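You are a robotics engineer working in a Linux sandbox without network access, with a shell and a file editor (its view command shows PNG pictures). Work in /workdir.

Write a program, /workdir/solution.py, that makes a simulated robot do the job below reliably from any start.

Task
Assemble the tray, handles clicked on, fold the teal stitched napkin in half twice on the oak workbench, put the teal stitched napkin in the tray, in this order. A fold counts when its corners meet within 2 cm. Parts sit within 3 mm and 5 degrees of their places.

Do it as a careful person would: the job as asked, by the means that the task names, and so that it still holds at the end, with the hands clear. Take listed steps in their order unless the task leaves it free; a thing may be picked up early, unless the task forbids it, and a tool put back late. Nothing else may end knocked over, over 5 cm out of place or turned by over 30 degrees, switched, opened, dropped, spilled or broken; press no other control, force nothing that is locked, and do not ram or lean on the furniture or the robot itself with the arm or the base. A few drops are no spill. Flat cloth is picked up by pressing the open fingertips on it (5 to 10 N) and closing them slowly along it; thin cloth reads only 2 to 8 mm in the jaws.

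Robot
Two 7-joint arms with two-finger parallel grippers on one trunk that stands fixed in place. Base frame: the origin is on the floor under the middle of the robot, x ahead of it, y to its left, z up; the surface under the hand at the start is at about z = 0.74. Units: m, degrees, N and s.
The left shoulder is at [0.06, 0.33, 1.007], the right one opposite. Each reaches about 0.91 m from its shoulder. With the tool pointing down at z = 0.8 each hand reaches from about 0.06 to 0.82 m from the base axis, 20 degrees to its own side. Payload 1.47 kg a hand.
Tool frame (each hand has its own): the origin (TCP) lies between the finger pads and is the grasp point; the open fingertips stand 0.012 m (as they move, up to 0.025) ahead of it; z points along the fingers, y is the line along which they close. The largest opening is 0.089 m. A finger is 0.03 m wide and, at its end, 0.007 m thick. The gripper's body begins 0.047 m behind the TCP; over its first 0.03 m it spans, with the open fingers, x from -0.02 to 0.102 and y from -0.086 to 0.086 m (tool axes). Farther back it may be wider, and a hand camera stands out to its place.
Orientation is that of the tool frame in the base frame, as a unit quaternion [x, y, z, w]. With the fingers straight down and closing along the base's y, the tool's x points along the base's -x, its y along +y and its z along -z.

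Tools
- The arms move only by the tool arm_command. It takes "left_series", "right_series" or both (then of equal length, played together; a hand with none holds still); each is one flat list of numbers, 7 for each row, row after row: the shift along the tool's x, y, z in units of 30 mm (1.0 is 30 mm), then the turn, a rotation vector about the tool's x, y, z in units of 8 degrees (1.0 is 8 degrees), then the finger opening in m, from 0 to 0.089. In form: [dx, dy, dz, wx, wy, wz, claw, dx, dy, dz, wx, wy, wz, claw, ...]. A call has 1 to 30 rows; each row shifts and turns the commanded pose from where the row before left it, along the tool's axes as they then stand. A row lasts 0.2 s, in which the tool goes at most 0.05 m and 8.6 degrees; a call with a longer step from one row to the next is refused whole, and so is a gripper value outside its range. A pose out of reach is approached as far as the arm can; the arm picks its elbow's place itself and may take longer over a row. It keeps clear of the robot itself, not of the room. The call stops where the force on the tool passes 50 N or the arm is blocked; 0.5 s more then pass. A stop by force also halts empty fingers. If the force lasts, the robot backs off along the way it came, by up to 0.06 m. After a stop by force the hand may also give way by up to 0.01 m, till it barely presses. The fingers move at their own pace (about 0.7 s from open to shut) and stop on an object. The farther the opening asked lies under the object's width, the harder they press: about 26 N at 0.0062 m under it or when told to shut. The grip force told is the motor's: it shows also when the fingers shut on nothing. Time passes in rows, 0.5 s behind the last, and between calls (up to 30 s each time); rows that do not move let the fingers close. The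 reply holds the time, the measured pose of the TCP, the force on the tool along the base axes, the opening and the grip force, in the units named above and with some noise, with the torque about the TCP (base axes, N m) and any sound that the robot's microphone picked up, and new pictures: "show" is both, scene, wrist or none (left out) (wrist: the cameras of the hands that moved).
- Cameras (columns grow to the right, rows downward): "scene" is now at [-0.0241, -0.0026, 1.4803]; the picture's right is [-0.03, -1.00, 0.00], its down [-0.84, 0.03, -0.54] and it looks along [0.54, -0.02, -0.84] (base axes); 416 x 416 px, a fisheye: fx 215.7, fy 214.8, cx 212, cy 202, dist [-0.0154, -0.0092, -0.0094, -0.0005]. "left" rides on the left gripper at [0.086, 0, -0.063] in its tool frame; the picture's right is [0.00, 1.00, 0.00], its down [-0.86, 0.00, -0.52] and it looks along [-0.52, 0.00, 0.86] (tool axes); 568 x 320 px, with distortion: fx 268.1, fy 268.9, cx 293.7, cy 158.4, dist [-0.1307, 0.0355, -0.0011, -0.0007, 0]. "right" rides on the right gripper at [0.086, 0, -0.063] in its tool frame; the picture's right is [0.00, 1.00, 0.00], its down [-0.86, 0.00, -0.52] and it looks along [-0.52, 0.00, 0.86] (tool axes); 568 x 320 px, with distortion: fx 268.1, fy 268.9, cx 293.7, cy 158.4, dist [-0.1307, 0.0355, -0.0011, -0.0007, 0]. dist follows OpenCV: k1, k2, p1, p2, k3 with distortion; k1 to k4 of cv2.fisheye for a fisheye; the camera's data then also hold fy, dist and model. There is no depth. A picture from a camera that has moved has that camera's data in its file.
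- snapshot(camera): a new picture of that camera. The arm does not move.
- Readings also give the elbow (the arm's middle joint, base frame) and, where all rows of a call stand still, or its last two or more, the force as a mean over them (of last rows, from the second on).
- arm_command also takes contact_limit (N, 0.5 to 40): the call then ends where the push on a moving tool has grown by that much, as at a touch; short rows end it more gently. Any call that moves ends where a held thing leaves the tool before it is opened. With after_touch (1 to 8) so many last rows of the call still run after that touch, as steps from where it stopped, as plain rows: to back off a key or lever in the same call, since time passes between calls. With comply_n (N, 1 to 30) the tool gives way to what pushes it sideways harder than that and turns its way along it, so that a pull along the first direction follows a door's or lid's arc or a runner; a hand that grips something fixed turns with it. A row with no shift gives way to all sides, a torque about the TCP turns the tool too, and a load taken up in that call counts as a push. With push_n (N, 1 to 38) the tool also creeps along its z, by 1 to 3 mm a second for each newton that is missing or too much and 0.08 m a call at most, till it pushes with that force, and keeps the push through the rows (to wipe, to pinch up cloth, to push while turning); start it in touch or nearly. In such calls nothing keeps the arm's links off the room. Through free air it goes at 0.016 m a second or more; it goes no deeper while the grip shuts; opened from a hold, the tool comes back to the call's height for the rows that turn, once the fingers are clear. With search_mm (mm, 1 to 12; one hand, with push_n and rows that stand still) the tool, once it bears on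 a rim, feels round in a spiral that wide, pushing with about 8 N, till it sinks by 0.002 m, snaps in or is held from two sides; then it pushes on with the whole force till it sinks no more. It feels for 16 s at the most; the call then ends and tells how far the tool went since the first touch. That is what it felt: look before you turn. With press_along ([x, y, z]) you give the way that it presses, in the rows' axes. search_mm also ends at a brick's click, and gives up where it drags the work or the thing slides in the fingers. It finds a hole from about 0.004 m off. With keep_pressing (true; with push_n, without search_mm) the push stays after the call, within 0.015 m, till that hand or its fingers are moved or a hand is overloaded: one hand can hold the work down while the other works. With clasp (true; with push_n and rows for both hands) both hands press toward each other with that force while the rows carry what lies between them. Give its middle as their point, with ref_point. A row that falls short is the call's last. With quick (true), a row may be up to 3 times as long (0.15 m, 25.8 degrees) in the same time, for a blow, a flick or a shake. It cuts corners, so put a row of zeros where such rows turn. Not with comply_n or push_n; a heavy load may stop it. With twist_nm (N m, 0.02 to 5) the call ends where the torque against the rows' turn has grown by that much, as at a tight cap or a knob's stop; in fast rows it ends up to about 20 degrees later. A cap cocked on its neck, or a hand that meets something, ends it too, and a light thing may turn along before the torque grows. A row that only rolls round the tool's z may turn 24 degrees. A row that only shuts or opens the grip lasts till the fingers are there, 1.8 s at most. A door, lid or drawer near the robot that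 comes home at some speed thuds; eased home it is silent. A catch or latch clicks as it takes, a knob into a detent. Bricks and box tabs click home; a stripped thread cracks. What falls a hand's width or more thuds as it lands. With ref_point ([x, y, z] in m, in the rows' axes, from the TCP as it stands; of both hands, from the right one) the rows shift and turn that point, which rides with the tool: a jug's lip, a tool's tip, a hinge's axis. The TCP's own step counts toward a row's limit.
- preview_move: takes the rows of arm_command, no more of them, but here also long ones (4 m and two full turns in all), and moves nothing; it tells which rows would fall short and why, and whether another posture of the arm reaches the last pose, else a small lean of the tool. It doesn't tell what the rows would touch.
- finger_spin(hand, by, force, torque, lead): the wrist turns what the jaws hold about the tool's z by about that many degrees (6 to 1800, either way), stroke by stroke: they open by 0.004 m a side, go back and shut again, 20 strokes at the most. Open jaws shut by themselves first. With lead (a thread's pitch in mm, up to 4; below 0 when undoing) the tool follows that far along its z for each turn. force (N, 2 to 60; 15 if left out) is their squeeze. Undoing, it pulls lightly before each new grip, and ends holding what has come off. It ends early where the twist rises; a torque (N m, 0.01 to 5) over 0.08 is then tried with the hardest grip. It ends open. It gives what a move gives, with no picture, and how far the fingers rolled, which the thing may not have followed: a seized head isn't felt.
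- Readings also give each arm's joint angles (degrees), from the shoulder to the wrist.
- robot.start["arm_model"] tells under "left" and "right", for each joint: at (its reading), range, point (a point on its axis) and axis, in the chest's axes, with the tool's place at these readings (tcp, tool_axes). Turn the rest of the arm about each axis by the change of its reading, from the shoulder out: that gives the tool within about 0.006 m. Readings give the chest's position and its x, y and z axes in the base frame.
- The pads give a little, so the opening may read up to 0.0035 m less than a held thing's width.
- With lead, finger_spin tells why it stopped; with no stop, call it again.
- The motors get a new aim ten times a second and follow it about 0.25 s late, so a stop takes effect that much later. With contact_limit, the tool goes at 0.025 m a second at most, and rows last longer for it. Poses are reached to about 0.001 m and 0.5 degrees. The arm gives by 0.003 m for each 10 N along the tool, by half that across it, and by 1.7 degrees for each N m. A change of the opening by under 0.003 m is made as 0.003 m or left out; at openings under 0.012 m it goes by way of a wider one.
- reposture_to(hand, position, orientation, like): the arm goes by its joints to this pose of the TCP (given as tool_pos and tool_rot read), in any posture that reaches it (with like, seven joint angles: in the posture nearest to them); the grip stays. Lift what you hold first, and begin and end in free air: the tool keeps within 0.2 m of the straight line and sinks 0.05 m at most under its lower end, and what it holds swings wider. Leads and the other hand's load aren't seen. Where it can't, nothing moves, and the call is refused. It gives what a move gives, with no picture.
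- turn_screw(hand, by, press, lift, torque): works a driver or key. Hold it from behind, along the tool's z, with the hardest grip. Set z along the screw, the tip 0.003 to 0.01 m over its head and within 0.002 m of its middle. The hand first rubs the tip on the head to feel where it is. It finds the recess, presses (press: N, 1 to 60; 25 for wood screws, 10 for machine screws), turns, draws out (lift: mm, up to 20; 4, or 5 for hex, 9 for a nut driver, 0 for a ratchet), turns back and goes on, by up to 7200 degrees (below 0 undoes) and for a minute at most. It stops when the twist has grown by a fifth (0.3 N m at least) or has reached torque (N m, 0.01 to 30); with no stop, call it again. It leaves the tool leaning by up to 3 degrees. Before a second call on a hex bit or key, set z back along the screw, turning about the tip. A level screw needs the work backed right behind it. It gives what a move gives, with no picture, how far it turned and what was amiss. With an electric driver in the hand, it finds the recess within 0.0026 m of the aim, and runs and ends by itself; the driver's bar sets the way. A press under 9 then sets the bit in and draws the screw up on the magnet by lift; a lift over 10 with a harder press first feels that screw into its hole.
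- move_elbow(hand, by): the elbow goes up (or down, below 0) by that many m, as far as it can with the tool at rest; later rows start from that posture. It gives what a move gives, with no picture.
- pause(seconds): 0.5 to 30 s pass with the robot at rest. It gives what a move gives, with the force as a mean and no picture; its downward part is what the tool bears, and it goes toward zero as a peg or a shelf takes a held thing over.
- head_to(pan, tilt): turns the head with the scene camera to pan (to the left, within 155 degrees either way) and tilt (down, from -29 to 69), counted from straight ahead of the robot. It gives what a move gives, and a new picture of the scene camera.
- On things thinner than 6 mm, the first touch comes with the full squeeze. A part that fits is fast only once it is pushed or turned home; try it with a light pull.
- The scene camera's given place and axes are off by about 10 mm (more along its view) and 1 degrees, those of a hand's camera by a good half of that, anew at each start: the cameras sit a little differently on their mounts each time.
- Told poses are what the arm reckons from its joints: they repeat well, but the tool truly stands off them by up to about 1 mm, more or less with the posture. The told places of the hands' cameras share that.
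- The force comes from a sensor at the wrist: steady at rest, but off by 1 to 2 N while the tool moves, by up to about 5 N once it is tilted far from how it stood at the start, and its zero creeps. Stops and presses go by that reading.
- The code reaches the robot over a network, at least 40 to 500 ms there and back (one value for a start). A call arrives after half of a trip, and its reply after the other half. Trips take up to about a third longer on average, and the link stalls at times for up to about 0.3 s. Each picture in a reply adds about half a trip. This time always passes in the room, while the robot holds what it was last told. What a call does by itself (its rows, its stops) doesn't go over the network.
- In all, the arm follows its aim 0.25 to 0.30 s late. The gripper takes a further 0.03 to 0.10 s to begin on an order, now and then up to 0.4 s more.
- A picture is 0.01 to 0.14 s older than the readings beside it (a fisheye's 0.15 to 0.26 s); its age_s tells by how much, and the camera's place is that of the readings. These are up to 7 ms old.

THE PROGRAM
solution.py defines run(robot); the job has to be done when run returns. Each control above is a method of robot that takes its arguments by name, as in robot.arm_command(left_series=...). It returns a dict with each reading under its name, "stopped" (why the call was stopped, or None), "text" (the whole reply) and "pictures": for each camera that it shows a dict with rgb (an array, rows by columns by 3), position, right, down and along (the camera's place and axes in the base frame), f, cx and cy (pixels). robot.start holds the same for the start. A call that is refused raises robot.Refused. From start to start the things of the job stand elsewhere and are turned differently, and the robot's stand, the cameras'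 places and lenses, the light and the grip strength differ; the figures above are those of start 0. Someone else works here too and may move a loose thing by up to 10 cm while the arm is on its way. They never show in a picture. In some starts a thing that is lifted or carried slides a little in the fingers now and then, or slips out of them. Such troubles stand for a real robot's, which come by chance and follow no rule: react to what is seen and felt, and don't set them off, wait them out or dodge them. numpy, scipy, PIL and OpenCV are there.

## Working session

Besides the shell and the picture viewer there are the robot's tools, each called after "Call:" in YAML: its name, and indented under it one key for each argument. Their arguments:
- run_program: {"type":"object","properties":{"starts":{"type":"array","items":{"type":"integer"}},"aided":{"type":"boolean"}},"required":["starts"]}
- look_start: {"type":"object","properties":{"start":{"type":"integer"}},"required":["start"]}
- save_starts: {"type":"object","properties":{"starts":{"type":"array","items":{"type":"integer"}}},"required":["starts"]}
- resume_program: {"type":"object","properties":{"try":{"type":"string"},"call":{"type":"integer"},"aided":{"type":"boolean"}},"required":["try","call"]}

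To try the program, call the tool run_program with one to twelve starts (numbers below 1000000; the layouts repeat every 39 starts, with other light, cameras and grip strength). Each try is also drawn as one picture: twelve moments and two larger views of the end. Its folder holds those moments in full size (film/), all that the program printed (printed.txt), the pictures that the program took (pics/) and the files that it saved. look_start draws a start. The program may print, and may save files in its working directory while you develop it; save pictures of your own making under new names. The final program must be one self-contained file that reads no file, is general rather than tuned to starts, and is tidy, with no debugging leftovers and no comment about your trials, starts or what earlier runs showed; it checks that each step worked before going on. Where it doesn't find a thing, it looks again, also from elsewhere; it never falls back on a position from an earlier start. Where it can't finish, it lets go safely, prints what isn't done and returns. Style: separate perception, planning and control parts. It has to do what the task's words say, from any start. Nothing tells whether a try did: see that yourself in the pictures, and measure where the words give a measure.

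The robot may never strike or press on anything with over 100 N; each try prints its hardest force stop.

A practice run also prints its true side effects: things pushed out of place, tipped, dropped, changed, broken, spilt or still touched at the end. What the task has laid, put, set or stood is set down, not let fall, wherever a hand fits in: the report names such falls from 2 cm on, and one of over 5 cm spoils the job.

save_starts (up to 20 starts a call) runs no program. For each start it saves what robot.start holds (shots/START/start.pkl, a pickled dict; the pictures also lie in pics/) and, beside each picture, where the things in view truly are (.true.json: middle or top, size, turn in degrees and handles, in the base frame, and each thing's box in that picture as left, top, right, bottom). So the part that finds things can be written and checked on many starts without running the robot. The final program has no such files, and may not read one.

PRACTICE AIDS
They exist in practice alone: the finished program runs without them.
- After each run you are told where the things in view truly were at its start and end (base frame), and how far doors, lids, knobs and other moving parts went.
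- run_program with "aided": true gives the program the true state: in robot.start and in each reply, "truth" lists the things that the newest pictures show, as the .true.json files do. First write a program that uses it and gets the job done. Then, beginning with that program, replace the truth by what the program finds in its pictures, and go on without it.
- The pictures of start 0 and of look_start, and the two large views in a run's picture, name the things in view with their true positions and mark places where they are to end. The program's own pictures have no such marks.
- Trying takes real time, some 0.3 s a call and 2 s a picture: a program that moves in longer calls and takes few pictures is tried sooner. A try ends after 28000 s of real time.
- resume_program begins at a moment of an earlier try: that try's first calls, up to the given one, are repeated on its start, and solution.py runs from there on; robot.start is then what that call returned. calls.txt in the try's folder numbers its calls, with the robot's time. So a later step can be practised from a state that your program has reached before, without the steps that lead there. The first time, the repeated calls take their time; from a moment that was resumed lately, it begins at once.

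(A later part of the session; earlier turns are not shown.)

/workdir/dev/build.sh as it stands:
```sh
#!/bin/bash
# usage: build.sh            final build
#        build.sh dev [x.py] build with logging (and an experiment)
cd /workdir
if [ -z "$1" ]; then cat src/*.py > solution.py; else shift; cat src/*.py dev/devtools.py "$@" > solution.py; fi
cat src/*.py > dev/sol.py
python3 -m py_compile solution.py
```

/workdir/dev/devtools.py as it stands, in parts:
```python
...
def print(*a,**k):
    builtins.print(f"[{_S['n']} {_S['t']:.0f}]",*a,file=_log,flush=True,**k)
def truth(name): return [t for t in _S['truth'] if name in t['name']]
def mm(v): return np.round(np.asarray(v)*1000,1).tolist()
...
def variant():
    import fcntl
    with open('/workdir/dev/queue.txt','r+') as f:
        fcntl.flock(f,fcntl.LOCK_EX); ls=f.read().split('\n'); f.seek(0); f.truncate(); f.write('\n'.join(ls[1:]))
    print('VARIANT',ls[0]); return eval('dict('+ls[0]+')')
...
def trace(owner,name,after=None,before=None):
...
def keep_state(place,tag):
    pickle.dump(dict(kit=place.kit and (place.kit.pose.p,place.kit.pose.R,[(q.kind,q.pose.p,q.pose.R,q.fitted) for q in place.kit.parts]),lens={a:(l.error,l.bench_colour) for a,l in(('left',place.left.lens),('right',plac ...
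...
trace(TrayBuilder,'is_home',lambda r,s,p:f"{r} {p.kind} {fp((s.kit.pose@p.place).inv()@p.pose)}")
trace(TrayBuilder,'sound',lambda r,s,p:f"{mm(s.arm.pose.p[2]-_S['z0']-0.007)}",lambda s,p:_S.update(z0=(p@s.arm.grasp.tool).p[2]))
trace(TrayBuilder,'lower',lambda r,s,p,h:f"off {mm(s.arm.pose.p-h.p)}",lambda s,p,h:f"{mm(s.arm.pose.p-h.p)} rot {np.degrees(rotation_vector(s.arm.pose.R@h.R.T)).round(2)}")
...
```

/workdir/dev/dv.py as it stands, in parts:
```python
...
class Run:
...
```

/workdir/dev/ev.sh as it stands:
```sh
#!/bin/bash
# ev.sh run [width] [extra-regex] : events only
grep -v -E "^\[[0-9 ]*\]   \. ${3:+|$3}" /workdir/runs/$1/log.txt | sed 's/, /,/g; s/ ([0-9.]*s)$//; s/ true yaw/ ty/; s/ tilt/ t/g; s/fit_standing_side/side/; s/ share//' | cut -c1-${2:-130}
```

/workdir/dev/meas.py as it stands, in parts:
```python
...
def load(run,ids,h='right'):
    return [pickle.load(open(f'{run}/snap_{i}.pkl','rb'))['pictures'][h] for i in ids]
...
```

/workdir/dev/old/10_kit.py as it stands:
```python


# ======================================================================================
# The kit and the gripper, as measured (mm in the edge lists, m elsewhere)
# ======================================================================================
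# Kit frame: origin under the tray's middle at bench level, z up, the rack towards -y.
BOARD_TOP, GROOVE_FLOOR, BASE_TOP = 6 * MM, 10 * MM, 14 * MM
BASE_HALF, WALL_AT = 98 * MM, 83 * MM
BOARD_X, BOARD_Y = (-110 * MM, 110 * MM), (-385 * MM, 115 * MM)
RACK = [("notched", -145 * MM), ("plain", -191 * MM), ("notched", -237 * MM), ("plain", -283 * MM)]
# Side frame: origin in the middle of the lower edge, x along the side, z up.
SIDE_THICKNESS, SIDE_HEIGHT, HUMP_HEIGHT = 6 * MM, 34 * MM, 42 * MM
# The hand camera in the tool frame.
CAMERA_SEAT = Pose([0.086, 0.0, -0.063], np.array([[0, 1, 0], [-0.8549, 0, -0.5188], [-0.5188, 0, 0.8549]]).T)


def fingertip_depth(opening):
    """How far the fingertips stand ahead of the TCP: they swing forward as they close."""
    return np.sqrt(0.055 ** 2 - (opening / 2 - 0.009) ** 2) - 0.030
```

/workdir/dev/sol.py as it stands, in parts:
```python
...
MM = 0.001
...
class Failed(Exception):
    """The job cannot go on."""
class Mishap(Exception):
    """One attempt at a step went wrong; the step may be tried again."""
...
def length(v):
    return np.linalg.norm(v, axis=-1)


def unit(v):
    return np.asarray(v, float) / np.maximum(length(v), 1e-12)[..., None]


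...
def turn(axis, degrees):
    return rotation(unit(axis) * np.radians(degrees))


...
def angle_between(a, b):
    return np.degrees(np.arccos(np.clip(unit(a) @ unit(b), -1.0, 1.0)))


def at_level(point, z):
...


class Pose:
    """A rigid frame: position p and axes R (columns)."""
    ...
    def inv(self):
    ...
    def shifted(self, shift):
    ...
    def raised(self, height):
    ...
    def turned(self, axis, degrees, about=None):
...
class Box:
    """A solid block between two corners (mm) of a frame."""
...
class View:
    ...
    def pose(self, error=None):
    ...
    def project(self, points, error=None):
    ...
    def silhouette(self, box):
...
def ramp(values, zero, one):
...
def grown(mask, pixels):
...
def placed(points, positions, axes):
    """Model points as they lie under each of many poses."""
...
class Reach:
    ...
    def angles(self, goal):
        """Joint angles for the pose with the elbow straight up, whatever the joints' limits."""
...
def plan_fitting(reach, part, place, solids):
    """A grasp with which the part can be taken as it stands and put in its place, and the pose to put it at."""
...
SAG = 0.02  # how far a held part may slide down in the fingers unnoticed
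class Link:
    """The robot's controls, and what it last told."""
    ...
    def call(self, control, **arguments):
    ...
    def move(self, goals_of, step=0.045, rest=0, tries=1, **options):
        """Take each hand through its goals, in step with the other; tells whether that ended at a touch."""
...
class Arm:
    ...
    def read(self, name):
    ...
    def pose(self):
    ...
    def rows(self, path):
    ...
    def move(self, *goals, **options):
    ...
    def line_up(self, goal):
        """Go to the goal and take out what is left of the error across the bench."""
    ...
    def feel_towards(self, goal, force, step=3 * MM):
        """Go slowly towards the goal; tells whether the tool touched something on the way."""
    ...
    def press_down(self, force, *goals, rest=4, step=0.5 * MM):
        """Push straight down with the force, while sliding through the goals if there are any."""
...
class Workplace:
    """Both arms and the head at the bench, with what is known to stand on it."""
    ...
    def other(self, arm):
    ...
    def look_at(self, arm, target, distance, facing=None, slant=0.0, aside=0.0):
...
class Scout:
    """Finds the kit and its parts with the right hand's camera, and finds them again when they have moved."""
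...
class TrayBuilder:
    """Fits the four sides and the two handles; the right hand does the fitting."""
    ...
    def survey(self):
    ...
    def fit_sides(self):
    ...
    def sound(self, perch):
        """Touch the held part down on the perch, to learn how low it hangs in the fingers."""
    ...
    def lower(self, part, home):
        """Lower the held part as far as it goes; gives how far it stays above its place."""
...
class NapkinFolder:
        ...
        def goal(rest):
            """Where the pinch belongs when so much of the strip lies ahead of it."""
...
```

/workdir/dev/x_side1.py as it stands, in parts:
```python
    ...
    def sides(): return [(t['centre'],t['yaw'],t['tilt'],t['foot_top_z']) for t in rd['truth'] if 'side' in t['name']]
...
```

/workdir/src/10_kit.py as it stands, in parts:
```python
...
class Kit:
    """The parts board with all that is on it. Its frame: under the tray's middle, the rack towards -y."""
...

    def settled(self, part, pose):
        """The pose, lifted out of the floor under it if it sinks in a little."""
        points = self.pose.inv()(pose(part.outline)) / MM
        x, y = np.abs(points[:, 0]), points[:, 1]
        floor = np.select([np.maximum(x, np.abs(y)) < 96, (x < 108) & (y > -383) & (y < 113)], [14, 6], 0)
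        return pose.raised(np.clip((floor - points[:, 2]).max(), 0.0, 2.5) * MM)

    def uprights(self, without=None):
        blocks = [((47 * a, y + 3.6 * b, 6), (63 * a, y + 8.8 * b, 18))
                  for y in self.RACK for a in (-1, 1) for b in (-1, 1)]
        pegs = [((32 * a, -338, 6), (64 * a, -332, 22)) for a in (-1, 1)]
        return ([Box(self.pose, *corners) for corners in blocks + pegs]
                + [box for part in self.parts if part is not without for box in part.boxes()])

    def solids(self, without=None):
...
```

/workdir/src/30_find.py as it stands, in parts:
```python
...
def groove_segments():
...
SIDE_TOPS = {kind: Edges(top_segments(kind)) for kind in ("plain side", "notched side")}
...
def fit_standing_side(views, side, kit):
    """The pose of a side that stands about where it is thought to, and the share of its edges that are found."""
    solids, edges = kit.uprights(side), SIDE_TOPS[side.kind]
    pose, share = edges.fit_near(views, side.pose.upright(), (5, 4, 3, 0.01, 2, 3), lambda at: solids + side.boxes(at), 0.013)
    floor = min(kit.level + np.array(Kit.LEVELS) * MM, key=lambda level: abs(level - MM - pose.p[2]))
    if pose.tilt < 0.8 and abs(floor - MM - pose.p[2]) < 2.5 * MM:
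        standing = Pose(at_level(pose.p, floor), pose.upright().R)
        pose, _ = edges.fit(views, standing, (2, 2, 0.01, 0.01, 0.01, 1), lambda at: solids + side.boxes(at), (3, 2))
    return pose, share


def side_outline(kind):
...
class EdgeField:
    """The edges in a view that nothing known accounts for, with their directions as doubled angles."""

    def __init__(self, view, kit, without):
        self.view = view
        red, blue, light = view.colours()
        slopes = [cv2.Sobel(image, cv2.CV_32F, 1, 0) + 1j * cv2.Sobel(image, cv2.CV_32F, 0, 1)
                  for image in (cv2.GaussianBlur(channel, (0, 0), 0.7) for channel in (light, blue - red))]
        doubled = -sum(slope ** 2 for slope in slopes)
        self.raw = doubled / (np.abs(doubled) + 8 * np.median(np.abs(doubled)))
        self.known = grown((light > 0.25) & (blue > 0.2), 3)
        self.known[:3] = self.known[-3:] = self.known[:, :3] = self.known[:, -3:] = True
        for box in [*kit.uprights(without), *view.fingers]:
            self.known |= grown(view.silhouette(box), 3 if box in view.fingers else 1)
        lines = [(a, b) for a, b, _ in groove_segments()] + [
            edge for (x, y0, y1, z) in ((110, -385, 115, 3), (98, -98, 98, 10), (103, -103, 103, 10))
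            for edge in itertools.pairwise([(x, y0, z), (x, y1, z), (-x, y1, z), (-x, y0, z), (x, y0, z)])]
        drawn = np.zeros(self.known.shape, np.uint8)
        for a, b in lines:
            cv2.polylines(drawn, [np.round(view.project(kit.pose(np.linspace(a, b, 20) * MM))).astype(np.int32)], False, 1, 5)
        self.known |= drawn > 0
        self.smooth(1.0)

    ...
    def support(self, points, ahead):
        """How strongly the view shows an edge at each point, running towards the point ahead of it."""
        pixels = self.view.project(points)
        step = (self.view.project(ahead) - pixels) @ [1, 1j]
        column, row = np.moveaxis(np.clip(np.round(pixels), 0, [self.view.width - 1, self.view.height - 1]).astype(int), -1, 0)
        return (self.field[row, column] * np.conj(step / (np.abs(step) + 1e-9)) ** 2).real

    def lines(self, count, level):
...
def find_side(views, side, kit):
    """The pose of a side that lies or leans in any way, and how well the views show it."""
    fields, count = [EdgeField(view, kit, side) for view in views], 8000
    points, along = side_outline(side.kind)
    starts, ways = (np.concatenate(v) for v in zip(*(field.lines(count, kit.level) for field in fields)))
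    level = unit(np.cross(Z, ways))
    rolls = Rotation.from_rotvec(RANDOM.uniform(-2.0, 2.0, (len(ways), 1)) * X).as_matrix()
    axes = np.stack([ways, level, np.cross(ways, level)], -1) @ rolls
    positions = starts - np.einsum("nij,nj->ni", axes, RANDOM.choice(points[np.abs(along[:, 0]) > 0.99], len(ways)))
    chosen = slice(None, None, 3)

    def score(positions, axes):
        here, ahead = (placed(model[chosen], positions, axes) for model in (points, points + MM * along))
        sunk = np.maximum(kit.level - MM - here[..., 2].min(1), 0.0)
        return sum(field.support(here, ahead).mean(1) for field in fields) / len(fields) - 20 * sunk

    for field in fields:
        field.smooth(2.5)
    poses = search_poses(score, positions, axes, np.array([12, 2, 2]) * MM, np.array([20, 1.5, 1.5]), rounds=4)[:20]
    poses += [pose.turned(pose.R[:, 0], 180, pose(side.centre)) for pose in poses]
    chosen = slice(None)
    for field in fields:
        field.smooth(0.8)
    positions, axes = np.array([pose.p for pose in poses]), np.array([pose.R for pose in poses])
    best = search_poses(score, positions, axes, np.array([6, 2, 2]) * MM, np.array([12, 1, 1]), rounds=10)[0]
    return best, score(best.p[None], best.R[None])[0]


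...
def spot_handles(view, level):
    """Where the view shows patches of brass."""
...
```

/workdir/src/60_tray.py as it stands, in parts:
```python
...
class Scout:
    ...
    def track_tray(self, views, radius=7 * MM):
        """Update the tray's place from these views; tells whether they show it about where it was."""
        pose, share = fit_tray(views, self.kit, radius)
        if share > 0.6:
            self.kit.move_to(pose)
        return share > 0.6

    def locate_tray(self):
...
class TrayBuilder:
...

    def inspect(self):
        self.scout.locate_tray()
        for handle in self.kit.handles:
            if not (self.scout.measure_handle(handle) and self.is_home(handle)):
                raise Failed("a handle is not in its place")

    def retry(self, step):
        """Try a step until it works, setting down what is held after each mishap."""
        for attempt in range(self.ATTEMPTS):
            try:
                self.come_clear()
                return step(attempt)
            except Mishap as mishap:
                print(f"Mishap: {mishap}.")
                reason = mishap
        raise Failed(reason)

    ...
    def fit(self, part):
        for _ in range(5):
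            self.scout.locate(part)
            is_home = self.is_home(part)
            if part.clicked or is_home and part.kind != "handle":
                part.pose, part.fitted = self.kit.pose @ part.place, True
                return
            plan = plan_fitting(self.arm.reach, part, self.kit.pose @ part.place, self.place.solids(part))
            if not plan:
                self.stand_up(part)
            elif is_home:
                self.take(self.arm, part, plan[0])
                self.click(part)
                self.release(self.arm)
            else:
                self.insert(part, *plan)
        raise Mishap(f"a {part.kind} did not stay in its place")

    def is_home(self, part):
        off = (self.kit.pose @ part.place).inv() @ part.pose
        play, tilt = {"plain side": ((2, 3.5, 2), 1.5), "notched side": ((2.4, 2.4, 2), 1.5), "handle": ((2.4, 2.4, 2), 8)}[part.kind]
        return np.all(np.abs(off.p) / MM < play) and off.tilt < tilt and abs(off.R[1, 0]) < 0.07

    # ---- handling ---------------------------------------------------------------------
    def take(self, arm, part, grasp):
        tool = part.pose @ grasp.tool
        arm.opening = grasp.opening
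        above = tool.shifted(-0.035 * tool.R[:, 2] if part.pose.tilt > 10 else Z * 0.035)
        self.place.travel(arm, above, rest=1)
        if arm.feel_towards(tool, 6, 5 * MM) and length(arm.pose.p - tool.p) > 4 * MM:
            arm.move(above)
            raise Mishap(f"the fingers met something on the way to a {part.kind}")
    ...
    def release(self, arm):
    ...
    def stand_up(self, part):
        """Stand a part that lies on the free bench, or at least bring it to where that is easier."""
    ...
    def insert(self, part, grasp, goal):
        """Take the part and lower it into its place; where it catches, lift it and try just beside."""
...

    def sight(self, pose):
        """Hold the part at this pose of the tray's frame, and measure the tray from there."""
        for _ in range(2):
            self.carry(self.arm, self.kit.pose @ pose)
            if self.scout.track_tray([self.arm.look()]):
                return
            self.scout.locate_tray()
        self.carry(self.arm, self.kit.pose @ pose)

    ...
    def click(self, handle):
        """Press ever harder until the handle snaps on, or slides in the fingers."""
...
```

```bash
cd /workdir && dev/ev.sh 057_start30 120 "calibrate|fit_handle|find_handle|plan_" | awk '/notched/{f=1} f{print}' | sed -n 1,60p | sed 's/^\[\([0-9]*\) [0-9]*\]/\1/' | awk '{printf "%s | ", $0} /lower off|is_home/{print ""}' | cut -c1-330 | head -30; echo; dev/ev.sh 057_start9 120 "calibrate|fit_handle|find_handle|plan_" | awk '/True notched/{f=1} f{print}' | sed -n 1,40p | sed 's/^\[\([0-9]*\) [0-9]*\]/\1/' | awk '{printf "%s | ", $0} /lower off|is_home/{print ""}' | cut -c1-330 | head -12
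```

```text
84 < is_home False notched side [-0.2,228.4,-4.0] yaw -180.0 t 0.0 | 
89 < fit_tray 0.94 d [0.1,0.5,-0.1] 0.00 err [2.3,-0.2,0.3] ty -90.0 t 0 | 92 < sound 0.1 | 93 > lower [0.5,-0.4,40.0] rot [ 0.23 -0.08 -0.23] | 98 < slide_in False [ 1. -0.  0.] | 98 < lower off [0.4,-0.6,15.4] | 
100 > lower [-0.1,-0.4,39.8] rot [-0.34  0.03  0.23] | 105 < slide_in False [1. 0. 0.] | 105 < lower off [0.1,-0.2,14.9] | 
108 > lower [0.2,0.3,40.1] rot [-0.23  0.03 -0.34] | 113 < slide_in False [ 1. -0.  0.] | 113 < lower off [0.0,-0.0,12.8] | 
115 > lower [0.3,0.4,39.8] rot [ 0.23 -0.2  -0.11] | 117 < lower off [0.4,1.0,26.2] | 
120 > lower [0.1,0.1,40.2] rot [ 0.   -0.08  0.23] | 127 < slide_in False [-0.  1.  0.] | 127 < lower off [0.5,0.6,7.5] | 
133 < fit_tray 0.67 d [0.5,-0.7,-0.0] 0.09 err [2.8,0.1,0.3] ty -90.0 t 0 | 133 < side 0.88 [588.2,57.7,758.7] yaw 0.4 t 5.2 err [1.1,-0.3,-0.4] ty 0.0 t 5 | 133 < is_home False notched side [1.4,0.4,8.3] yaw -179.7 t 5.2 | 
138 < fit_tray 0.72 d [-0.9,0.4,0.0] 0.07 err [1.9,0.4,0.3] ty -90.0 t 0 | 141 < sound -1.2 | 142 > lower [-0.3,-0.0,40.6] rot [ 0.35 -0.07 -0.18] | 147 < slide_in False [ 1. -0.  0.] | 147 < lower off [0.3,0.2,10.3] | 
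149 > lower [-0.5,-0.4,40.3] rot [-0.23  0.16 -0.07] | 154 < slide_in False [ 1. -0.  0.] | 154 < lower off [0.9,0.5,16.9] | 
156 > lower [-0.1,0.4,39.5] rot [-0.46 -0.3  -0.18] | 161 < slide_in False [ 1. -0.  0.] | 161 < lower off [-1.0,0.9,15.5] | 
163 > lower [0.1,0.4,40.2] rot [ 0.12  0.04 -0.3 ] | 168 < slide_in False [ 1. -0.  0.] | 168 < lower off [-0.8,1.0,15.8] | 
170 > lower [-0.2,-0.4,40.1] rot [ 0.12 -0.19  0.27] | 172 < lower off [0.4,0.9,29.9] | 
174 > lower [0.5,0.2,40.7] rot [-0.11 -0.19  0.16] | 179 < slide_in False [1. 0. 0.] | 179 < lower off [-0.2,1.0,17.4] | 
181 > lower [0.5,0.4,39.9] rot [-0.11  0.04  0.16] | 183 < lower off [1.2,0.5,32.4] | 
187 > lower [-0.1,0.5,39.5] rot [ 0.12 -0.07  0.04] | 192 < slide_in False [1. 0. 0.] | 192 < lower off [-0.7,1.1,15.5] | 
196 > lower [-0.3,0.4,39.1] rot [ 0.46 -0.19  0.27] | 198 < lower off [0.4,0.6,32.6] | 
200 > lower [0.5,0.3,39.8] rot [ 0.12  0.04 -0.3 ] | 205 < slide_in False [ 1. -0.  0.] | 205 < lower off [0.2,0.5,16.1] | 
209 > lower [-0.6,0.8,39.9] rot [-0.45 -0.3   0.27] | 213 < lower off [1.4,-0.1,-1.1] | 
219 < fit_tray 0.94 d [-0.7,-0.5,-0.0] 0.10 err [1.2,-0.1,0.3] ty -90.0 t 0 | 219 < side 0.93 [588.1,58.0,750.3] yaw 0.1 t 0.0 err [1.1,0.0,0.3] ty 0.0 t 0 | 219 < is_home True notched side [-0.0,-0.1,0.0] yaw -180.0 t 0.0 | 
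234 < side 0.93 [589.7,-262.0,746.3] yaw 0.1 t 0.0 err [1.7,0.0,0.3] ty 0.0 t 0 | 234 < is_home False notched side [1.1,-153.9,-4.0] yaw -0.0 t 0.0 | 
239 < fit_tray 0.82 d [0.5,-0.5,-0.2] 0.20 err [1.7,-0.6,0.2] ty -90.0 t 0 | 242 < sound 0.5 | 243 > lower [0.0,0.3,39.8] rot [ 0.12 -0.31  0.26] | 245 < lower off [0.8,0.3,-0.5] | 

129 < is_home True notched side [0.2,0.2,-0.0] yaw -180.0 t 0.0 | 
133 < side 0.95 [637.2,-261.4,746.0] yaw -0.2 t 0.0 err [-0.8,0.6,0.0] ty 0.0 t 0 | 133 < is_home False notched side [-0.3,-154.2,-4.0] yaw 0.0 t 0.0 | 
138 < fit_tray 0.68 d [0.8,0.3,-0.1] -0.13 err [1.1,0.2,-0.0] ty -90.0 t 0 | 141 < sound 0.2 | 142 > lower [-0.1,0.2,39.5] rot [0.22 0.25 0.02] | 149 < slide_in False [ 1. -0.  0.] | 149 < lower off [-0.6,0.4,16.5] | 
151 > lower [-0.0,0.1,40.3] rot [0.22 0.02 0.02] | 156 < slide_in True [ 1. -0.  0.] | 163 < slide_in False [ 1. -0.  0.] | 163 < lower off [4.9,-0.2,13.5] | 
165 > lower [0.3,0.4,40.1] rot [-0.12 -0.21  0.02] | 172 < slide_in False [ 1. -0.  0.] | 172 < lower off [-0.5,-0.3,16.8] | 
175 > lower [0.5,-0.3,40.6] rot [ 0.34 -0.1  -0.44] | 182 < slide_in False [ 1. -0.  0.] | 182 < lower off [1.3,-0.4,16.7] | 
185 > lower [-0.3,-0.0,39.8] rot [-0.12 -0.1   0.02] | 192 < slide_in False [ 1. -0.  0.] | 192 < lower off [-1.0,-0.4,16.6] | 
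194 > lower [0.3,0.2,40.0] rot [ 0.45 -0.1   0.02] | 196 < lower off [0.9,0.3,33.8] | 
198 > lower [0.3,-0.3,39.7] rot [-0.12 -0.1   0.02] | 205 < slide_in False [ 1. -0.  0.] | 205 < lower off [-1.3,-0.4,16.8] | 
207 > lower [0.2,0.1,39.9] rot [-0.12 -0.1   0.02] | 213 < slide_in True [ 1. -0.  0.] | 216 < slide_in True [0. 1. 0.] | 218 < lower off [1.3,1.5,0.5] | 
224 < fit_tray 0.87 d [3.7,1.3,-0.0] -0.45 err [-0.2,0.4,-0.1] ty -90.0 t 0 | 224 < side 0.97 [641.6,-105.6,749.9] yaw -0.4 t 0.0 err [-0.4,0.4,-0.1] ty 0.0 t 0 | 224 < is_home True notched side [-0.5,-0.0,-0.0] yaw 0.0 t 0.0 | 
224 < fit_sides None | 234 < is_home False handle [-223.2,-121.5,-33.6] yaw -179.8 t 1.0 | 
```

```bash
cd /workdir && python3 - <<'E'
import re,glob
for d in sorted(glob.glob('runs/057_start*')+glob.glob('runs/038_start*')):
    L=open(d+'/log.txt').read().split('\n'); out=[]; pick=tray=None; kind=None; n=0
    for l in L:
        e=re.search(r'err \[([-0-9.]+), ([-0-9.]+)',l)
        if 'calibrate' in l and not out: out.append('cal '+re.search(r'calibrate (.*?) share',l).group(1).replace(', ',',')+' e'+e.group(1)+','+e.group(2))
        if 'fit_standing_side' in l and e: pick=e.groups()
        if 'fit_tray' in l and e: tray=e.groups()
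        if 'plan_fitting' in l: kind=l.split('plan_fitting ')[1][:5]; n=0; lean=re.search(r'lean (\d+)',l)
        if '< lower' in l and kind in('notch','plain'):
            n+=1
            if n==1: o=re.search(r'off \[([-0-9.]+), ([-0-9.]+), ([-0-9.]+)',l).groups(); out.append(f"{kind[0]} "+(f"t{tray[0]} o{o[0]}" if kind=='plain' else f"p{pick[0]} t{tray[0]},{tray[1]} g{float(o[2]):.0f}"))
    print(d[5:].replace('start',''),' | '.join(out)[:230])
E
```

```text
038_0 cal [1.4,5.6,-2.4] [-0.29  0.19 -0.22] e0.8,1.6 | p t0.9 o0.0 | p t0.7 o-0.2 | n p0.4 t1.3,1.9 g-0 | n p1.4 t0.4,0.9 g16
038_1 cal [2.2,0.4,-4.1] [ 0.04 -0.09 -0.29] e0.8,1.0 | p t0.9 o0.3 | p t0.9 o-0.7 | p t0.4 o-0.1 | n p0.1 t1.9,2.1 g9 | n p0.9 t0.8,1.2 g-1 | n p0.3 t1.4,1.2 g-0
038_2 cal [7.2,0.6,8.0] [-0.08 -0.16 -0.05] e0.4,0.1 | p t1.0 o-1.2 | p t0.1 o-0.2 | p t0.7 o-1.8 | n p0.3 t0.6,-0.2 g-0 | n p0.7 t0.8,-0.5 g-0
038_26 cal [5.2,2.7,8.2] [-0.02  0.15 -1.25] e0.2,-0.2 | p t1.0 o0.5 | p t0.5 o0.4 | n p0.1 t0.3,0.5 g0 | n p0.5 t0.1,-0.5 g0
038_29 cal [4.1,-0.6,-0.7] [0.1  0.3  0.22] e0.2,-0.4 | p t0.5 o0.3 | p t0.9 o-2.9 | p t0.3 o0.7 | n p0.6 t0.3,-0.6 g0 | n p0.6 t1.1,-1.4 g0
038_30 cal [-0.5,3.8,9.7] [ 0.36  0.53 -0.15] e1.6,0.0
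038_7 cal [1.9,2.9,6.2] [-0.12  0.88  0.19] e-1.5,0.5 | p t-1.0 o1.1 | p t-1.3 o1.0 | p t-1.8 o1.0 | p t-1.3 o0.7 | n p-2.0 t-1.0,0.7 g0 | n p-1.1 t-0.5,-0.5 g-0
038_9 cal [3.0,-6.8,-1.1] [ 0.31 -0.44 -0.14] e-0.2,0.6 | p t0.4 o0.6 | p t-0.4 o0.9 | p t-0.4 o0.9 | n p-0.9 t0.9,1.6 g-0 | n p-0.5 t0.1,0.5 g17 | n p-0.8 t0.3,0.8 g16 | n p-0.7 t1.0,0.4 g0
057_1 cal [2.3,0.4,-4.1] [ 0.04 -0.13 -0.26] e0.7,1.0 | p t0.7 o-0.2 | p t0.6 o0.3 | n p0.1 t0.6,1.0 g-0 | n p0.7 t1.2,1.1 g-0
057_12 cal [0.0,1.0,-8.5] [0.34 0.58 0.4 ] e-0.9,-0.5 | p t-0.5 o0.6 | p t-1.2 o0.6 | n p-1.8 t0.1,0.1 g-0 | n p-1.7 t-0.1,-0.9 g-0
057_17 cal [-1.5,0.4,7.8] [-0.14 -0.08 -0.19] e-0.3,-0.7 | p t0.1 o0.5 | p t-0.4 o0.5 | n p-0.2 t-0.3,-0.1 g-0 | n p0.3 t0.2,-0.9 g-0
057_22 cal [-0.2,3.7,-3.6] [-0.89 -0.14  0.19] e0.6,-0.4 | p t1.0 o-1.0 | p t0.5 o-0.0 | n p0.6 t0.7,-0.7 g-2 | n p0.5 t0.5,-1.0 g-0
057_24 cal [-4.4,-3.2,14.8] [ 0.3  -0.19  0.  ] e-0.4,-0.6 | p t-0.2 o0.3 | p t-1.2 o1.1 | n p-0.3 t-0.2,-0.5 g-0 | n p-0.4 t-0.6,-1.3 g-0
057_26 cal [5.3,2.6,8.2] [-0.06  0.1  -1.26] e0.2,0.1 | p t1.0 o0.2 | p t0.7 o0.4 | n p-0.2 t0.3,-0.2 g-0
057_3 cal [-3.0,-1.0,1.0] [-0.36  0.19  0.02] e0.6,1.2 | p t1.1 o0.3 | p t0.6 o0.2 | n p1.0 t0.3,1.8 g-0 | n p0.9 t0.9,0.5 g-0
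057_30 cal [-0.5,3.9,9.7] [ 0.36  0.52 -0.15] e1.6,0.0 | p t1.8 o-1.6 | p t1.3 o-1.4 | n p1.5 t2.3,-0.2 g15 | n p1.1 t1.9,0.4 g10 | n p1.7 t1.7,-0.6 g-0
057_35 cal [0.7,-3.5,6.2] [ 0.41 -0.18 -0.39] e0.3,0.8 | p t0.5 o0.8 | p t0.5 o1.1 | p t0.1 o0.8 | p t0.0 o0.3 | p t-0.1 o0.7 | p t-0.1 o0.7 | p t-0.3 o0.2 | p t0.4 o1.0 | p t0.2 o0.2
057_9 cal [3.0,-6.7,-1.1] [ 0.34 -0.41 -0.15] e-0.0,0.6 | p t0.3 o0.7 | p t-0.3 o0.7 | n p-0.7 t0.5,1.2 g-0 | n p-0.8 t1.1,0.2 g16
```

```bash
cd /workdir && python3 - <<'E'
import re,glob,numpy as np
R={}
for d in sorted(glob.glob('runs/057_start*')+glob.glob('runs/038_start*')):
    L=open(d+'/log.txt').read().split('\n')
    for i,l in enumerate(L):
        if 'plan_fitting' in l and 'goal' in l: kind=l.split('plan_fitting ')[1][:5]
        if '> lower' in l:
            P=lambda s:np.array(eval(re.search(r' r(\[[^]]*\])',s).group(1)))
            j=i-1
            while ' r[' not in L[j]: j-=1
            a=P(L[j]); b=P(L[i+1]); c=P(L[i+2]); off=np.array(eval(re.search(r'(\[[-0-9., ]*\]) rot',l).group(1)))
            if abs(off[2]+b[2]-a[2])<2.5: R.setdefault(kind,[]).append(np.r_[off[:2],(b-a)[:2],(c-b)[:2]])
for k,v in R.items(): print(k,len(v),np.mean(v,0).round(2),np.std(v,0).round(2))
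E
```

```text
plain 34 [-0.01  0.    0.34  0.18  0.2   0.11] [0.33 0.33 0.43 0.35 0.16 0.1 ]
notch 16 [-0.08 -0.06  0.29  0.21  0.28  0.13] [0.29 0.33 0.35 0.38 0.17 0.13]
handl 9 [-0.1   0.14  0.43  0.29  0.34  0.23] [0.24 0.28 0.26 0.38 0.23 0.17]
```

```bash
cd /workdir && cat > dev/sub.py <<'E'
def sub(f,a,b,n=1):
    f='/workdir/'+f; s=open(f).read(); assert s.count(a)>=1,(f,a[:60]); open(f,'w').write(s.replace(a,b) if n==0 else s.replace(a,b,n))
def between(f,a,b,new):
    f='/workdir/'+f; s=open(f).read(); i=s.index(a); j=s.index(b,i) if b else len(s); open(f,'w').write(s[:i]+new+s[j:])
E
python3 - <<'E'
exec(open('/workdir/dev/sub.py').read())
f='src/10_kit.py'
between(f,"    def settled(self","    def uprights",'''    def floor_under(self, points):
        """The level of the bench, the board or the base under each point."""
        x, y, _ = np.moveaxis(self.pose.inv()(points) / MM, -1, 0)
        on_base, on_board = np.maximum(np.abs(x), np.abs(y)) < 96, (np.abs(x) < 108) & (y > -383) & (y < 113)
        return self.level + np.select([on_base, on_board], [14, 6], 0) * MM

    def settled(self, part, pose, drop=0.0):
        """The pose, lifted out of the floor under it if it sinks in a little, or lowered on to it from within `drop`."""
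        points = pose(part.outline)
        sunk = (self.floor_under(points) - points[:, 2]).max()
        return pose.raised(min(sunk, 2.5 * MM) if sunk > -drop else 0.0)

''')
f='src/30_find.py'
sub(f,'''    solids, edges = kit.uprights(side), SIDE_TOPS[side.kind]
''','''    solids, edges = kit.uprights(side), SIDE_TOPS[side.kind]
''')
sub(f,'''(3, 2))
    return pose, share
''','''(3, 2))
    return with_foot_in_groove(pose, kit), share


def with_foot_in_groove(pose, kit):
    """A side whose top is beside a groove, and too low for it to stand on the base, leans out of that groove."""
    foot = kit.pose.inv() @ pose
    across = foot.p @ foot.R[:, 1]
    lean = np.sign(across) * Kit.WALL_AT - across
    if length(foot.p[:2]) < 0.105 and foot.p[2] < Kit.FLOOR - 2 * MM and 3.5 * MM < abs(lean) < 0.017:
        return pose.turned(pose.R[:, 0], np.degrees(np.arcsin(lean / 0.034)), pose(Z * 0.034))
    return pose
''')
sub(f,'''    """The edges in a view that nothing known accounts for, with their directions as doubled angles."""''','''    """The edges (with their directions as doubled angles) and the pale wood in a view that nothing known accounts for."""''')
sub(f,'''        lines = [(a, b) for a, b, _ in groove_segments()] + [''','''        foreign = np.maximum(ramp(red + blue, 0.06, 0.13), ramp(blue - red, 0.15, 0.3))
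        on_board = ~grown(1 - view.silhouette(Box(kit.pose, *Kit.BOARD)), 2)
        self.wood = cv2.GaussianBlur(np.where(self.known, 0.0, on_board * (1 - foreign) - foreign), (0, 0), 1.0)
        lines = [(a, b) for a, b, _ in groove_segments()] + [''')
sub(f,'''        column, row = np.moveaxis(np.clip(np.round(pixels), 0, [self.view.width - 1, self.view.height - 1]).astype(int), -1, 0)
        return (self.field[row, column] * np.conj(step / (np.abs(step) + 1e-9)) ** 2).real
''','''        return (self.at(self.field, pixels) * np.conj(step / (np.abs(step) + 1e-9)) ** 2).real

    def woodiness(self, points):
        """1 where the view shows pale wood in front of the board, -1 where it shows board or base, else 0."""
        return self.at(self.wood, self.view.project(points))

    def at(self, image, pixels):
        column, row = np.moveaxis(np.clip(np.round(pixels), 0, [self.view.width - 1, self.view.height - 1]).astype(int), -1, 0)
        return image[row, column]
''')
sub(f,'''    chosen = slice(None, None, 3)

    def score(positions, axes):
        here, ahead = (placed(model[chosen], positions, axes) for model in (points, points + MM * along))
        sunk = np.maximum(kit.level - MM - here[..., 2].min(1), 0.0)
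        return sum(field.support(here, ahead).mean(1) for field in fields) / len(fields) - 20 * sunk
''','''    face = np.array(list(itertools.product((-93, -70, -45, -15, 15, 45, 70, 93), [0], (5, 29)))) * MM
    chosen = slice(None, None, 3)

    def score(positions, axes):
        here, ahead, inside = (placed(model, positions, axes) for model in (points[chosen], (points + MM * along)[chosen], face))
        sunk = np.maximum((kit.floor_under(inside) - inside[..., 2]).max(1), kit.level - MM - here[..., 2].min(1))
        shown = sum(field.support(here, ahead).mean(1) + 0.4 * field.woodiness(inside).mean(1) for field in fields)
        return shown / len(fields) - 20 * np.maximum(sunk, 0.0)
''')
sub(f,"    return best, score(best.p[None], best.R[None])[0]","    return kit.settled(side, best, 2.5 * MM), score(best.p[None], best.R[None])[0]")
f='src/60_tray.py'
sub(f,'''        if share > 0.6:
            side.pose = pose
        return share > 0.6
''','''        is_found = share > 0.6 and all(length(pose.p - other.pose.p) > 8 * MM for other in self.kit.sides if other is not side)
        if is_found:
            side.pose = pose
        return is_found
''')
between(f,"    def inspect(self):","    def retry(",'''    def inspect(self):
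        """Make sure that the walls still stand, with brass on both seats."""
        self.scout.locate_tray()
        view = self.place.look_at(self.arm, self.kit.pose(Z * Kit.FLOOR), 0.28)
        spots = spot_handles(view, self.kit.level + Kit.WALL_TOP + 5 * MM)
        if not all(any(length((spot - self.kit.pose(seat.p))[:2]) < 0.02 for spot in spots) for seat in Kit.SEATS):
            raise Failed("a handle is not in its place")

''')
between(f,"            is_home = self.is_home(part)\n","    # ---- handling",'''            if part.clicked or part.kind != "handle" and self.is_home(part):
                part.pose, part.fitted = self.kit.pose @ part.place, True
                return
            plan = plan_fitting(self.arm.reach, part, self.kit.pose @ part.place, self.place.solids(part))
            if not plan:
                self.stand_up(part)
            elif self.is_nearly_at(part, plan[1]):
                self.reseat(part, *plan)
            else:
                self.insert(part, *plan)
        raise Mishap(f"a {part.kind} did not stay in its place")

    def is_home(self, side):
        off = (self.kit.pose @ side.place).inv() @ side.pose
        play = (2.6, 3.5, 2) if side.kind == "plain side" else (2.4, 2.4, 2)
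        return np.all(np.abs(off.p) / MM < play) and off.tilt < 1.5 and abs(off.R[1, 0]) < 0.07

    @staticmethod
    def is_nearly_at(part, goal):
        """Whether a plain side has its foot in its groove, or a handle rests on its seat."""
        off = goal.inv() @ part.pose
        play = {"plain side": (15, 2.5, 2.5), "notched side": (0, 0, 0), "handle": (2.4, 2.4, 3)}[part.kind]
        return np.all(np.abs(off.p) / MM < play) and abs(off.yaw) < 4

''')
sub(f,'''    def sight(self, pose):''','''    def reseat(self, part, grasp, goal):
        """Set a part right without lifting it out."""
        self.take(self.arm, part, grasp)
        if part.kind == "handle":
            self.click(part)
        else:
            self.arm.line_up((goal @ grasp.tool).raised(MM))
            self.arm.press_down(3)
        self.release(self.arm)

    def sight(self, pose):''')
sub('dev/devtools.py',"trace(TrayBuilder,'sound'","trace(TrayBuilder,'is_nearly_at',None) if 0 else trace(TrayBuilder,'reseat',lambda r,s,p,*a:p.kind)\ntrace(TrayBuilder,'sound'")
sub('dev/devtools.py',"trace(TrayBuilder,'is_nearly_at',None) if 0 else ","")
E
dev/build.sh dev && cat > dev/t_fs.py <<'E'
exec(open('/workdir/dev/dv.py').read())
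def setup(r,n):
    "kit with sides as the truth has them at picture n"
    kit=Kit(r.kit.pose); T=[t for t in r.meta[n]['truth'] if t['name']=='napkin tray']
    if T: kit=Kit(Pose(at_level(T[0]['centre'],r.kit.level),turn(Z,T[0]['yaw']+90)))
    return kit
r=Run('057_start26'); kit=setup(r,111)
for s in kit.sides[:3]: s.pose=kit.pose@s.place; s.fitted=True
for ns in ((111,113,115),(117,119,121)):
    t=time.time(); p,sc=find_side([r.view(n) for n in ns],kit.sides[3],kit); print(np.round(p(Z*0.021)*1000),p.yaw,p.tilt,sc,time.time()-t)
r=Run('057_start35'); kit=setup(r,225); kit.sides[0].pose=kit.pose@kit.sides[0].place
for ns in ((225,227,229),(231,233,235)):
    t=time.time(); p,sc=find_side([r.view(n) for n in ns],kit.sides[1],kit); print(np.round(p(Z*0.017)*1000,1),p.yaw,p.tilt,sc,time.time()-t)
kit=setup(r,186); s=kit.sides[0]; s.pose=kit.pose@s.place
p,sh=fit_standing_side([r.view(184),r.view(186)],s,kit); print(np.round(p(Z*0.017)*1000,1),p.tilt,sh)
for name in ('1','12','17','22','24','9','3','30'):
    r=Run('057_start'+name,'handles'); n=[k for k,c in r.pics if c=='right'][-5:]; 
    for k in n[:3]:
        V=r.view(k); sp=spot_handles(V,r.kit.level+0.049); print(name,k,[[round(1000*min(length((q-r.kit.pose(seat.p))[:2]) for q in sp)) if sp else None for seat in Kit.SEATS]],end=' ')
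    print()
E
python3 dev/t_fs.py
```

```text
[686. -97. 755.] 179.06385912576994 75.02936617819216 0.8966946870039539 0.9549460411071777
[687. -96. 758.] 177.43079211226296 80.94584019893993 0.6612145880675929 0.9324603080749512
[574.1 -22.2 756.8] 90.2487647534861 89.46401043837238 0.877778281060297 0.8279175758361816
[573.9 -24.1 758.5] 90.33107985292077 91.71384159627024 0.9093318362300606 0.8584740161895752
[715.5 -22.2 767. ] 15.247854601030353 0.9508928571428571
1 334 [[1, 0]] 1 336 [[1, 1]] 1 338 [[1, 1]] 
12 337 [[1, 0]] 12 339 [[1, 1]] 12 341 [[1, 2]] 
17 407 [[1, 1]] 17 409 [[1, 4]] 17 411 [[1, 2]] 
22 388 [[0, 1]] 22 390 [[1, 1]] 22 392 [[0, 1]] 
24 328 [[1, 1]] 24 330 [[0, 0]] 24 332 [[0, 2]] 
9 430 [[1, 2]] 9 432 [[1, 14]] 9 434 [[1, 3]] 
3 336 [[1, 2]] 3 338 [[3, 0]] 3 340 [[0, 1]] 
30 457 [[0, 1]] 30 459 [[0, 6]] 30 461 [[0, 1]] 
```

```bash
cd /workdir && python3 - <<'E'
exec(open('/workdir/dev/sub.py').read())
f='src/10_kit.py'
between(f,"    def settled(self","    def uprights",'''    def settled(self, part, pose):
        """The pose, lifted out of the floor under it if it sinks in a little."""
        points = pose(part.outline)
        return pose.raised(np.clip((self.floor_under(points) - points[:, 2]).max(), 0.0, 2.5 * MM))

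''')
f='src/30_find.py'
sub(f,"    return kit.settled(side, best, 2.5 * MM), score(best.p[None], best.R[None])[0]\n",'''    return laid_flat(side, best, kit), score(best.p[None], best.R[None])[0]


def laid_flat(side, pose, kit):
    """The pose of a side made exact, if it shows as lying on one level floor."""
    points, face = pose(side.outline), pose.R[:, 1] * np.sign(pose.R[2, 1])
    floor = kit.floor_under(points).max()
    if np.abs(points[:, 2] - floor - 3 * MM).max() > 6.5 * MM or kit.floor_under(pose(side.centre)) < floor:
        return kit.settled(side, pose)
    pose = pose.turned(np.cross(face, Z), angle_between(face, Z), pose(side.centre))
    return pose.raised(floor + 3 * MM - pose.p[2])
''')
E
cat > dev/x_d.py <<'E'
def imm(v): return np.round(np.asarray(v)*1000).astype(int).tolist()
def walls(link):
    link.call('snapshot',camera='scene'); return [(imm(t['centre']),t['tilt']) for t in truth('plain')]
def experiment(robot):
    v=variant(); TrayBuilder.ATTEMPTS=v.get('att',12); rng=np.random.default_rng(v.get('seed',0))
    place=Workplace(robot); sc=Scout(place); tb=TrayBuilder(place,sc)
    if v['mode']=='drop':
        dropped=[]; play=Link.play; sight=TrayBuilder.sight; D={'on':False}
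        def play2(s,rows_of,**o):
            if D['on'] and not o:
                (arm,rows),=rows_of.items(); D['on']=False; k=int(rng.integers(2,max(len(rows),3))); rows=[list(r) for r in rows[:k+2]]
                for r in rows[k-1:]: r[6]=0.03
                print('DROP',arm.load.kind,k,len(rows_of[arm])); ld=arm.load; arm.load=None
                try: play(s,{arm:rows+[[0.0]*7]*2})
                finally: arm.load=ld
                s.call('pause',seconds=0.5)
            return play(s,rows_of,**o)
        def sight2(s,pose):
            if not any(p is s.arm.load for p in dropped) and s.arm.load.kind in v.get('kinds','plain side notched side'): dropped.append(s.arm.load); D['on']=True
            sight(s,pose)
        Link.play=play2; TrayBuilder.sight=sight2
        sfs=Scout.search_for_side
        def sfs2(s,side): keep_state(place,f"s{_S['n']}"); sfs(s,side)
        Scout.search_for_side=sfs2
    if v['mode']=='peck':
        ins=TrayBuilder.insert; done=[]
        def insert(s,part,grasp,goal):
            if part.kind!='notched side' or any(p is part for p in done): return ins(s,part,grasp,goal)
            done.append(part); arm=s.arm
            goal=s.kit.pose.inv()@goal; inward=-unit(at_level(goal.p,0.0)); hover=0.040
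            s.take(arm,part,grasp); s.sight(goal.shifted(0.02*inward+Z*(hover+SAG))); s.sound(s.kit.pose@goal.shifted(0.02*inward+0.034*Z))
            home=s.kit.pose@goal@grasp.tool
            for sh in [(0,0),(1,0),(-1,0),(2,0),(-2,0),(0,1),(0,-1),(0,2),(0,-2),(3,0),(-3,0),(0,3),(0,-3),(0,0)]:
                aim=home.shifted(np.r_[sh,0]*MM); arm.line_up(aim.raised(hover)); o=arm.pose.p-home.p
                arm.feel_towards(arm.pose.raised(-hover+0.008),v['f']); g=arm.pose.p[2]-home.p[2]; tq=arm.read('ft_torque'); g2=g
                if g>0.012 and v['p']: arm.press_down(v['p']); g2=arm.pose.p[2]-home.p[2]; tq=arm.read('ft_torque')
                arm.move(arm.pose.raised(hover-g2),step=0.012)
                print('PECK',sh,mm(o[:2]),mm(g),mm(g2),np.round(tq[:2],2).tolist(),walls(place.link))
            s.arm.line_up(home.raised(hover)); s.lower(part,home); s.release(arm)
        TrayBuilder.insert=insert
    try: tb.survey(); tb.fit_sides(); print('Done')
    except (Failed,Mishap) as e: print('Stopped',e)
E
dev/build.sh dev dev/x_d.py; cat > dev/queue.txt <<'E'
mode='peck',f=3,p=0,att=3
mode='peck',f=3,p=5,att=3
mode='peck',f=3,p=0,att=3
mode='peck',f=3,p=5,att=3
mode='drop',seed=1
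mode='drop',seed=2
mode='drop',seed=3
mode='drop',seed=4
mode='drop',seed=5
mode='drop',seed=6
mode='drop',seed=7
mode='drop',seed=8
E
```

```text
(no output)
```

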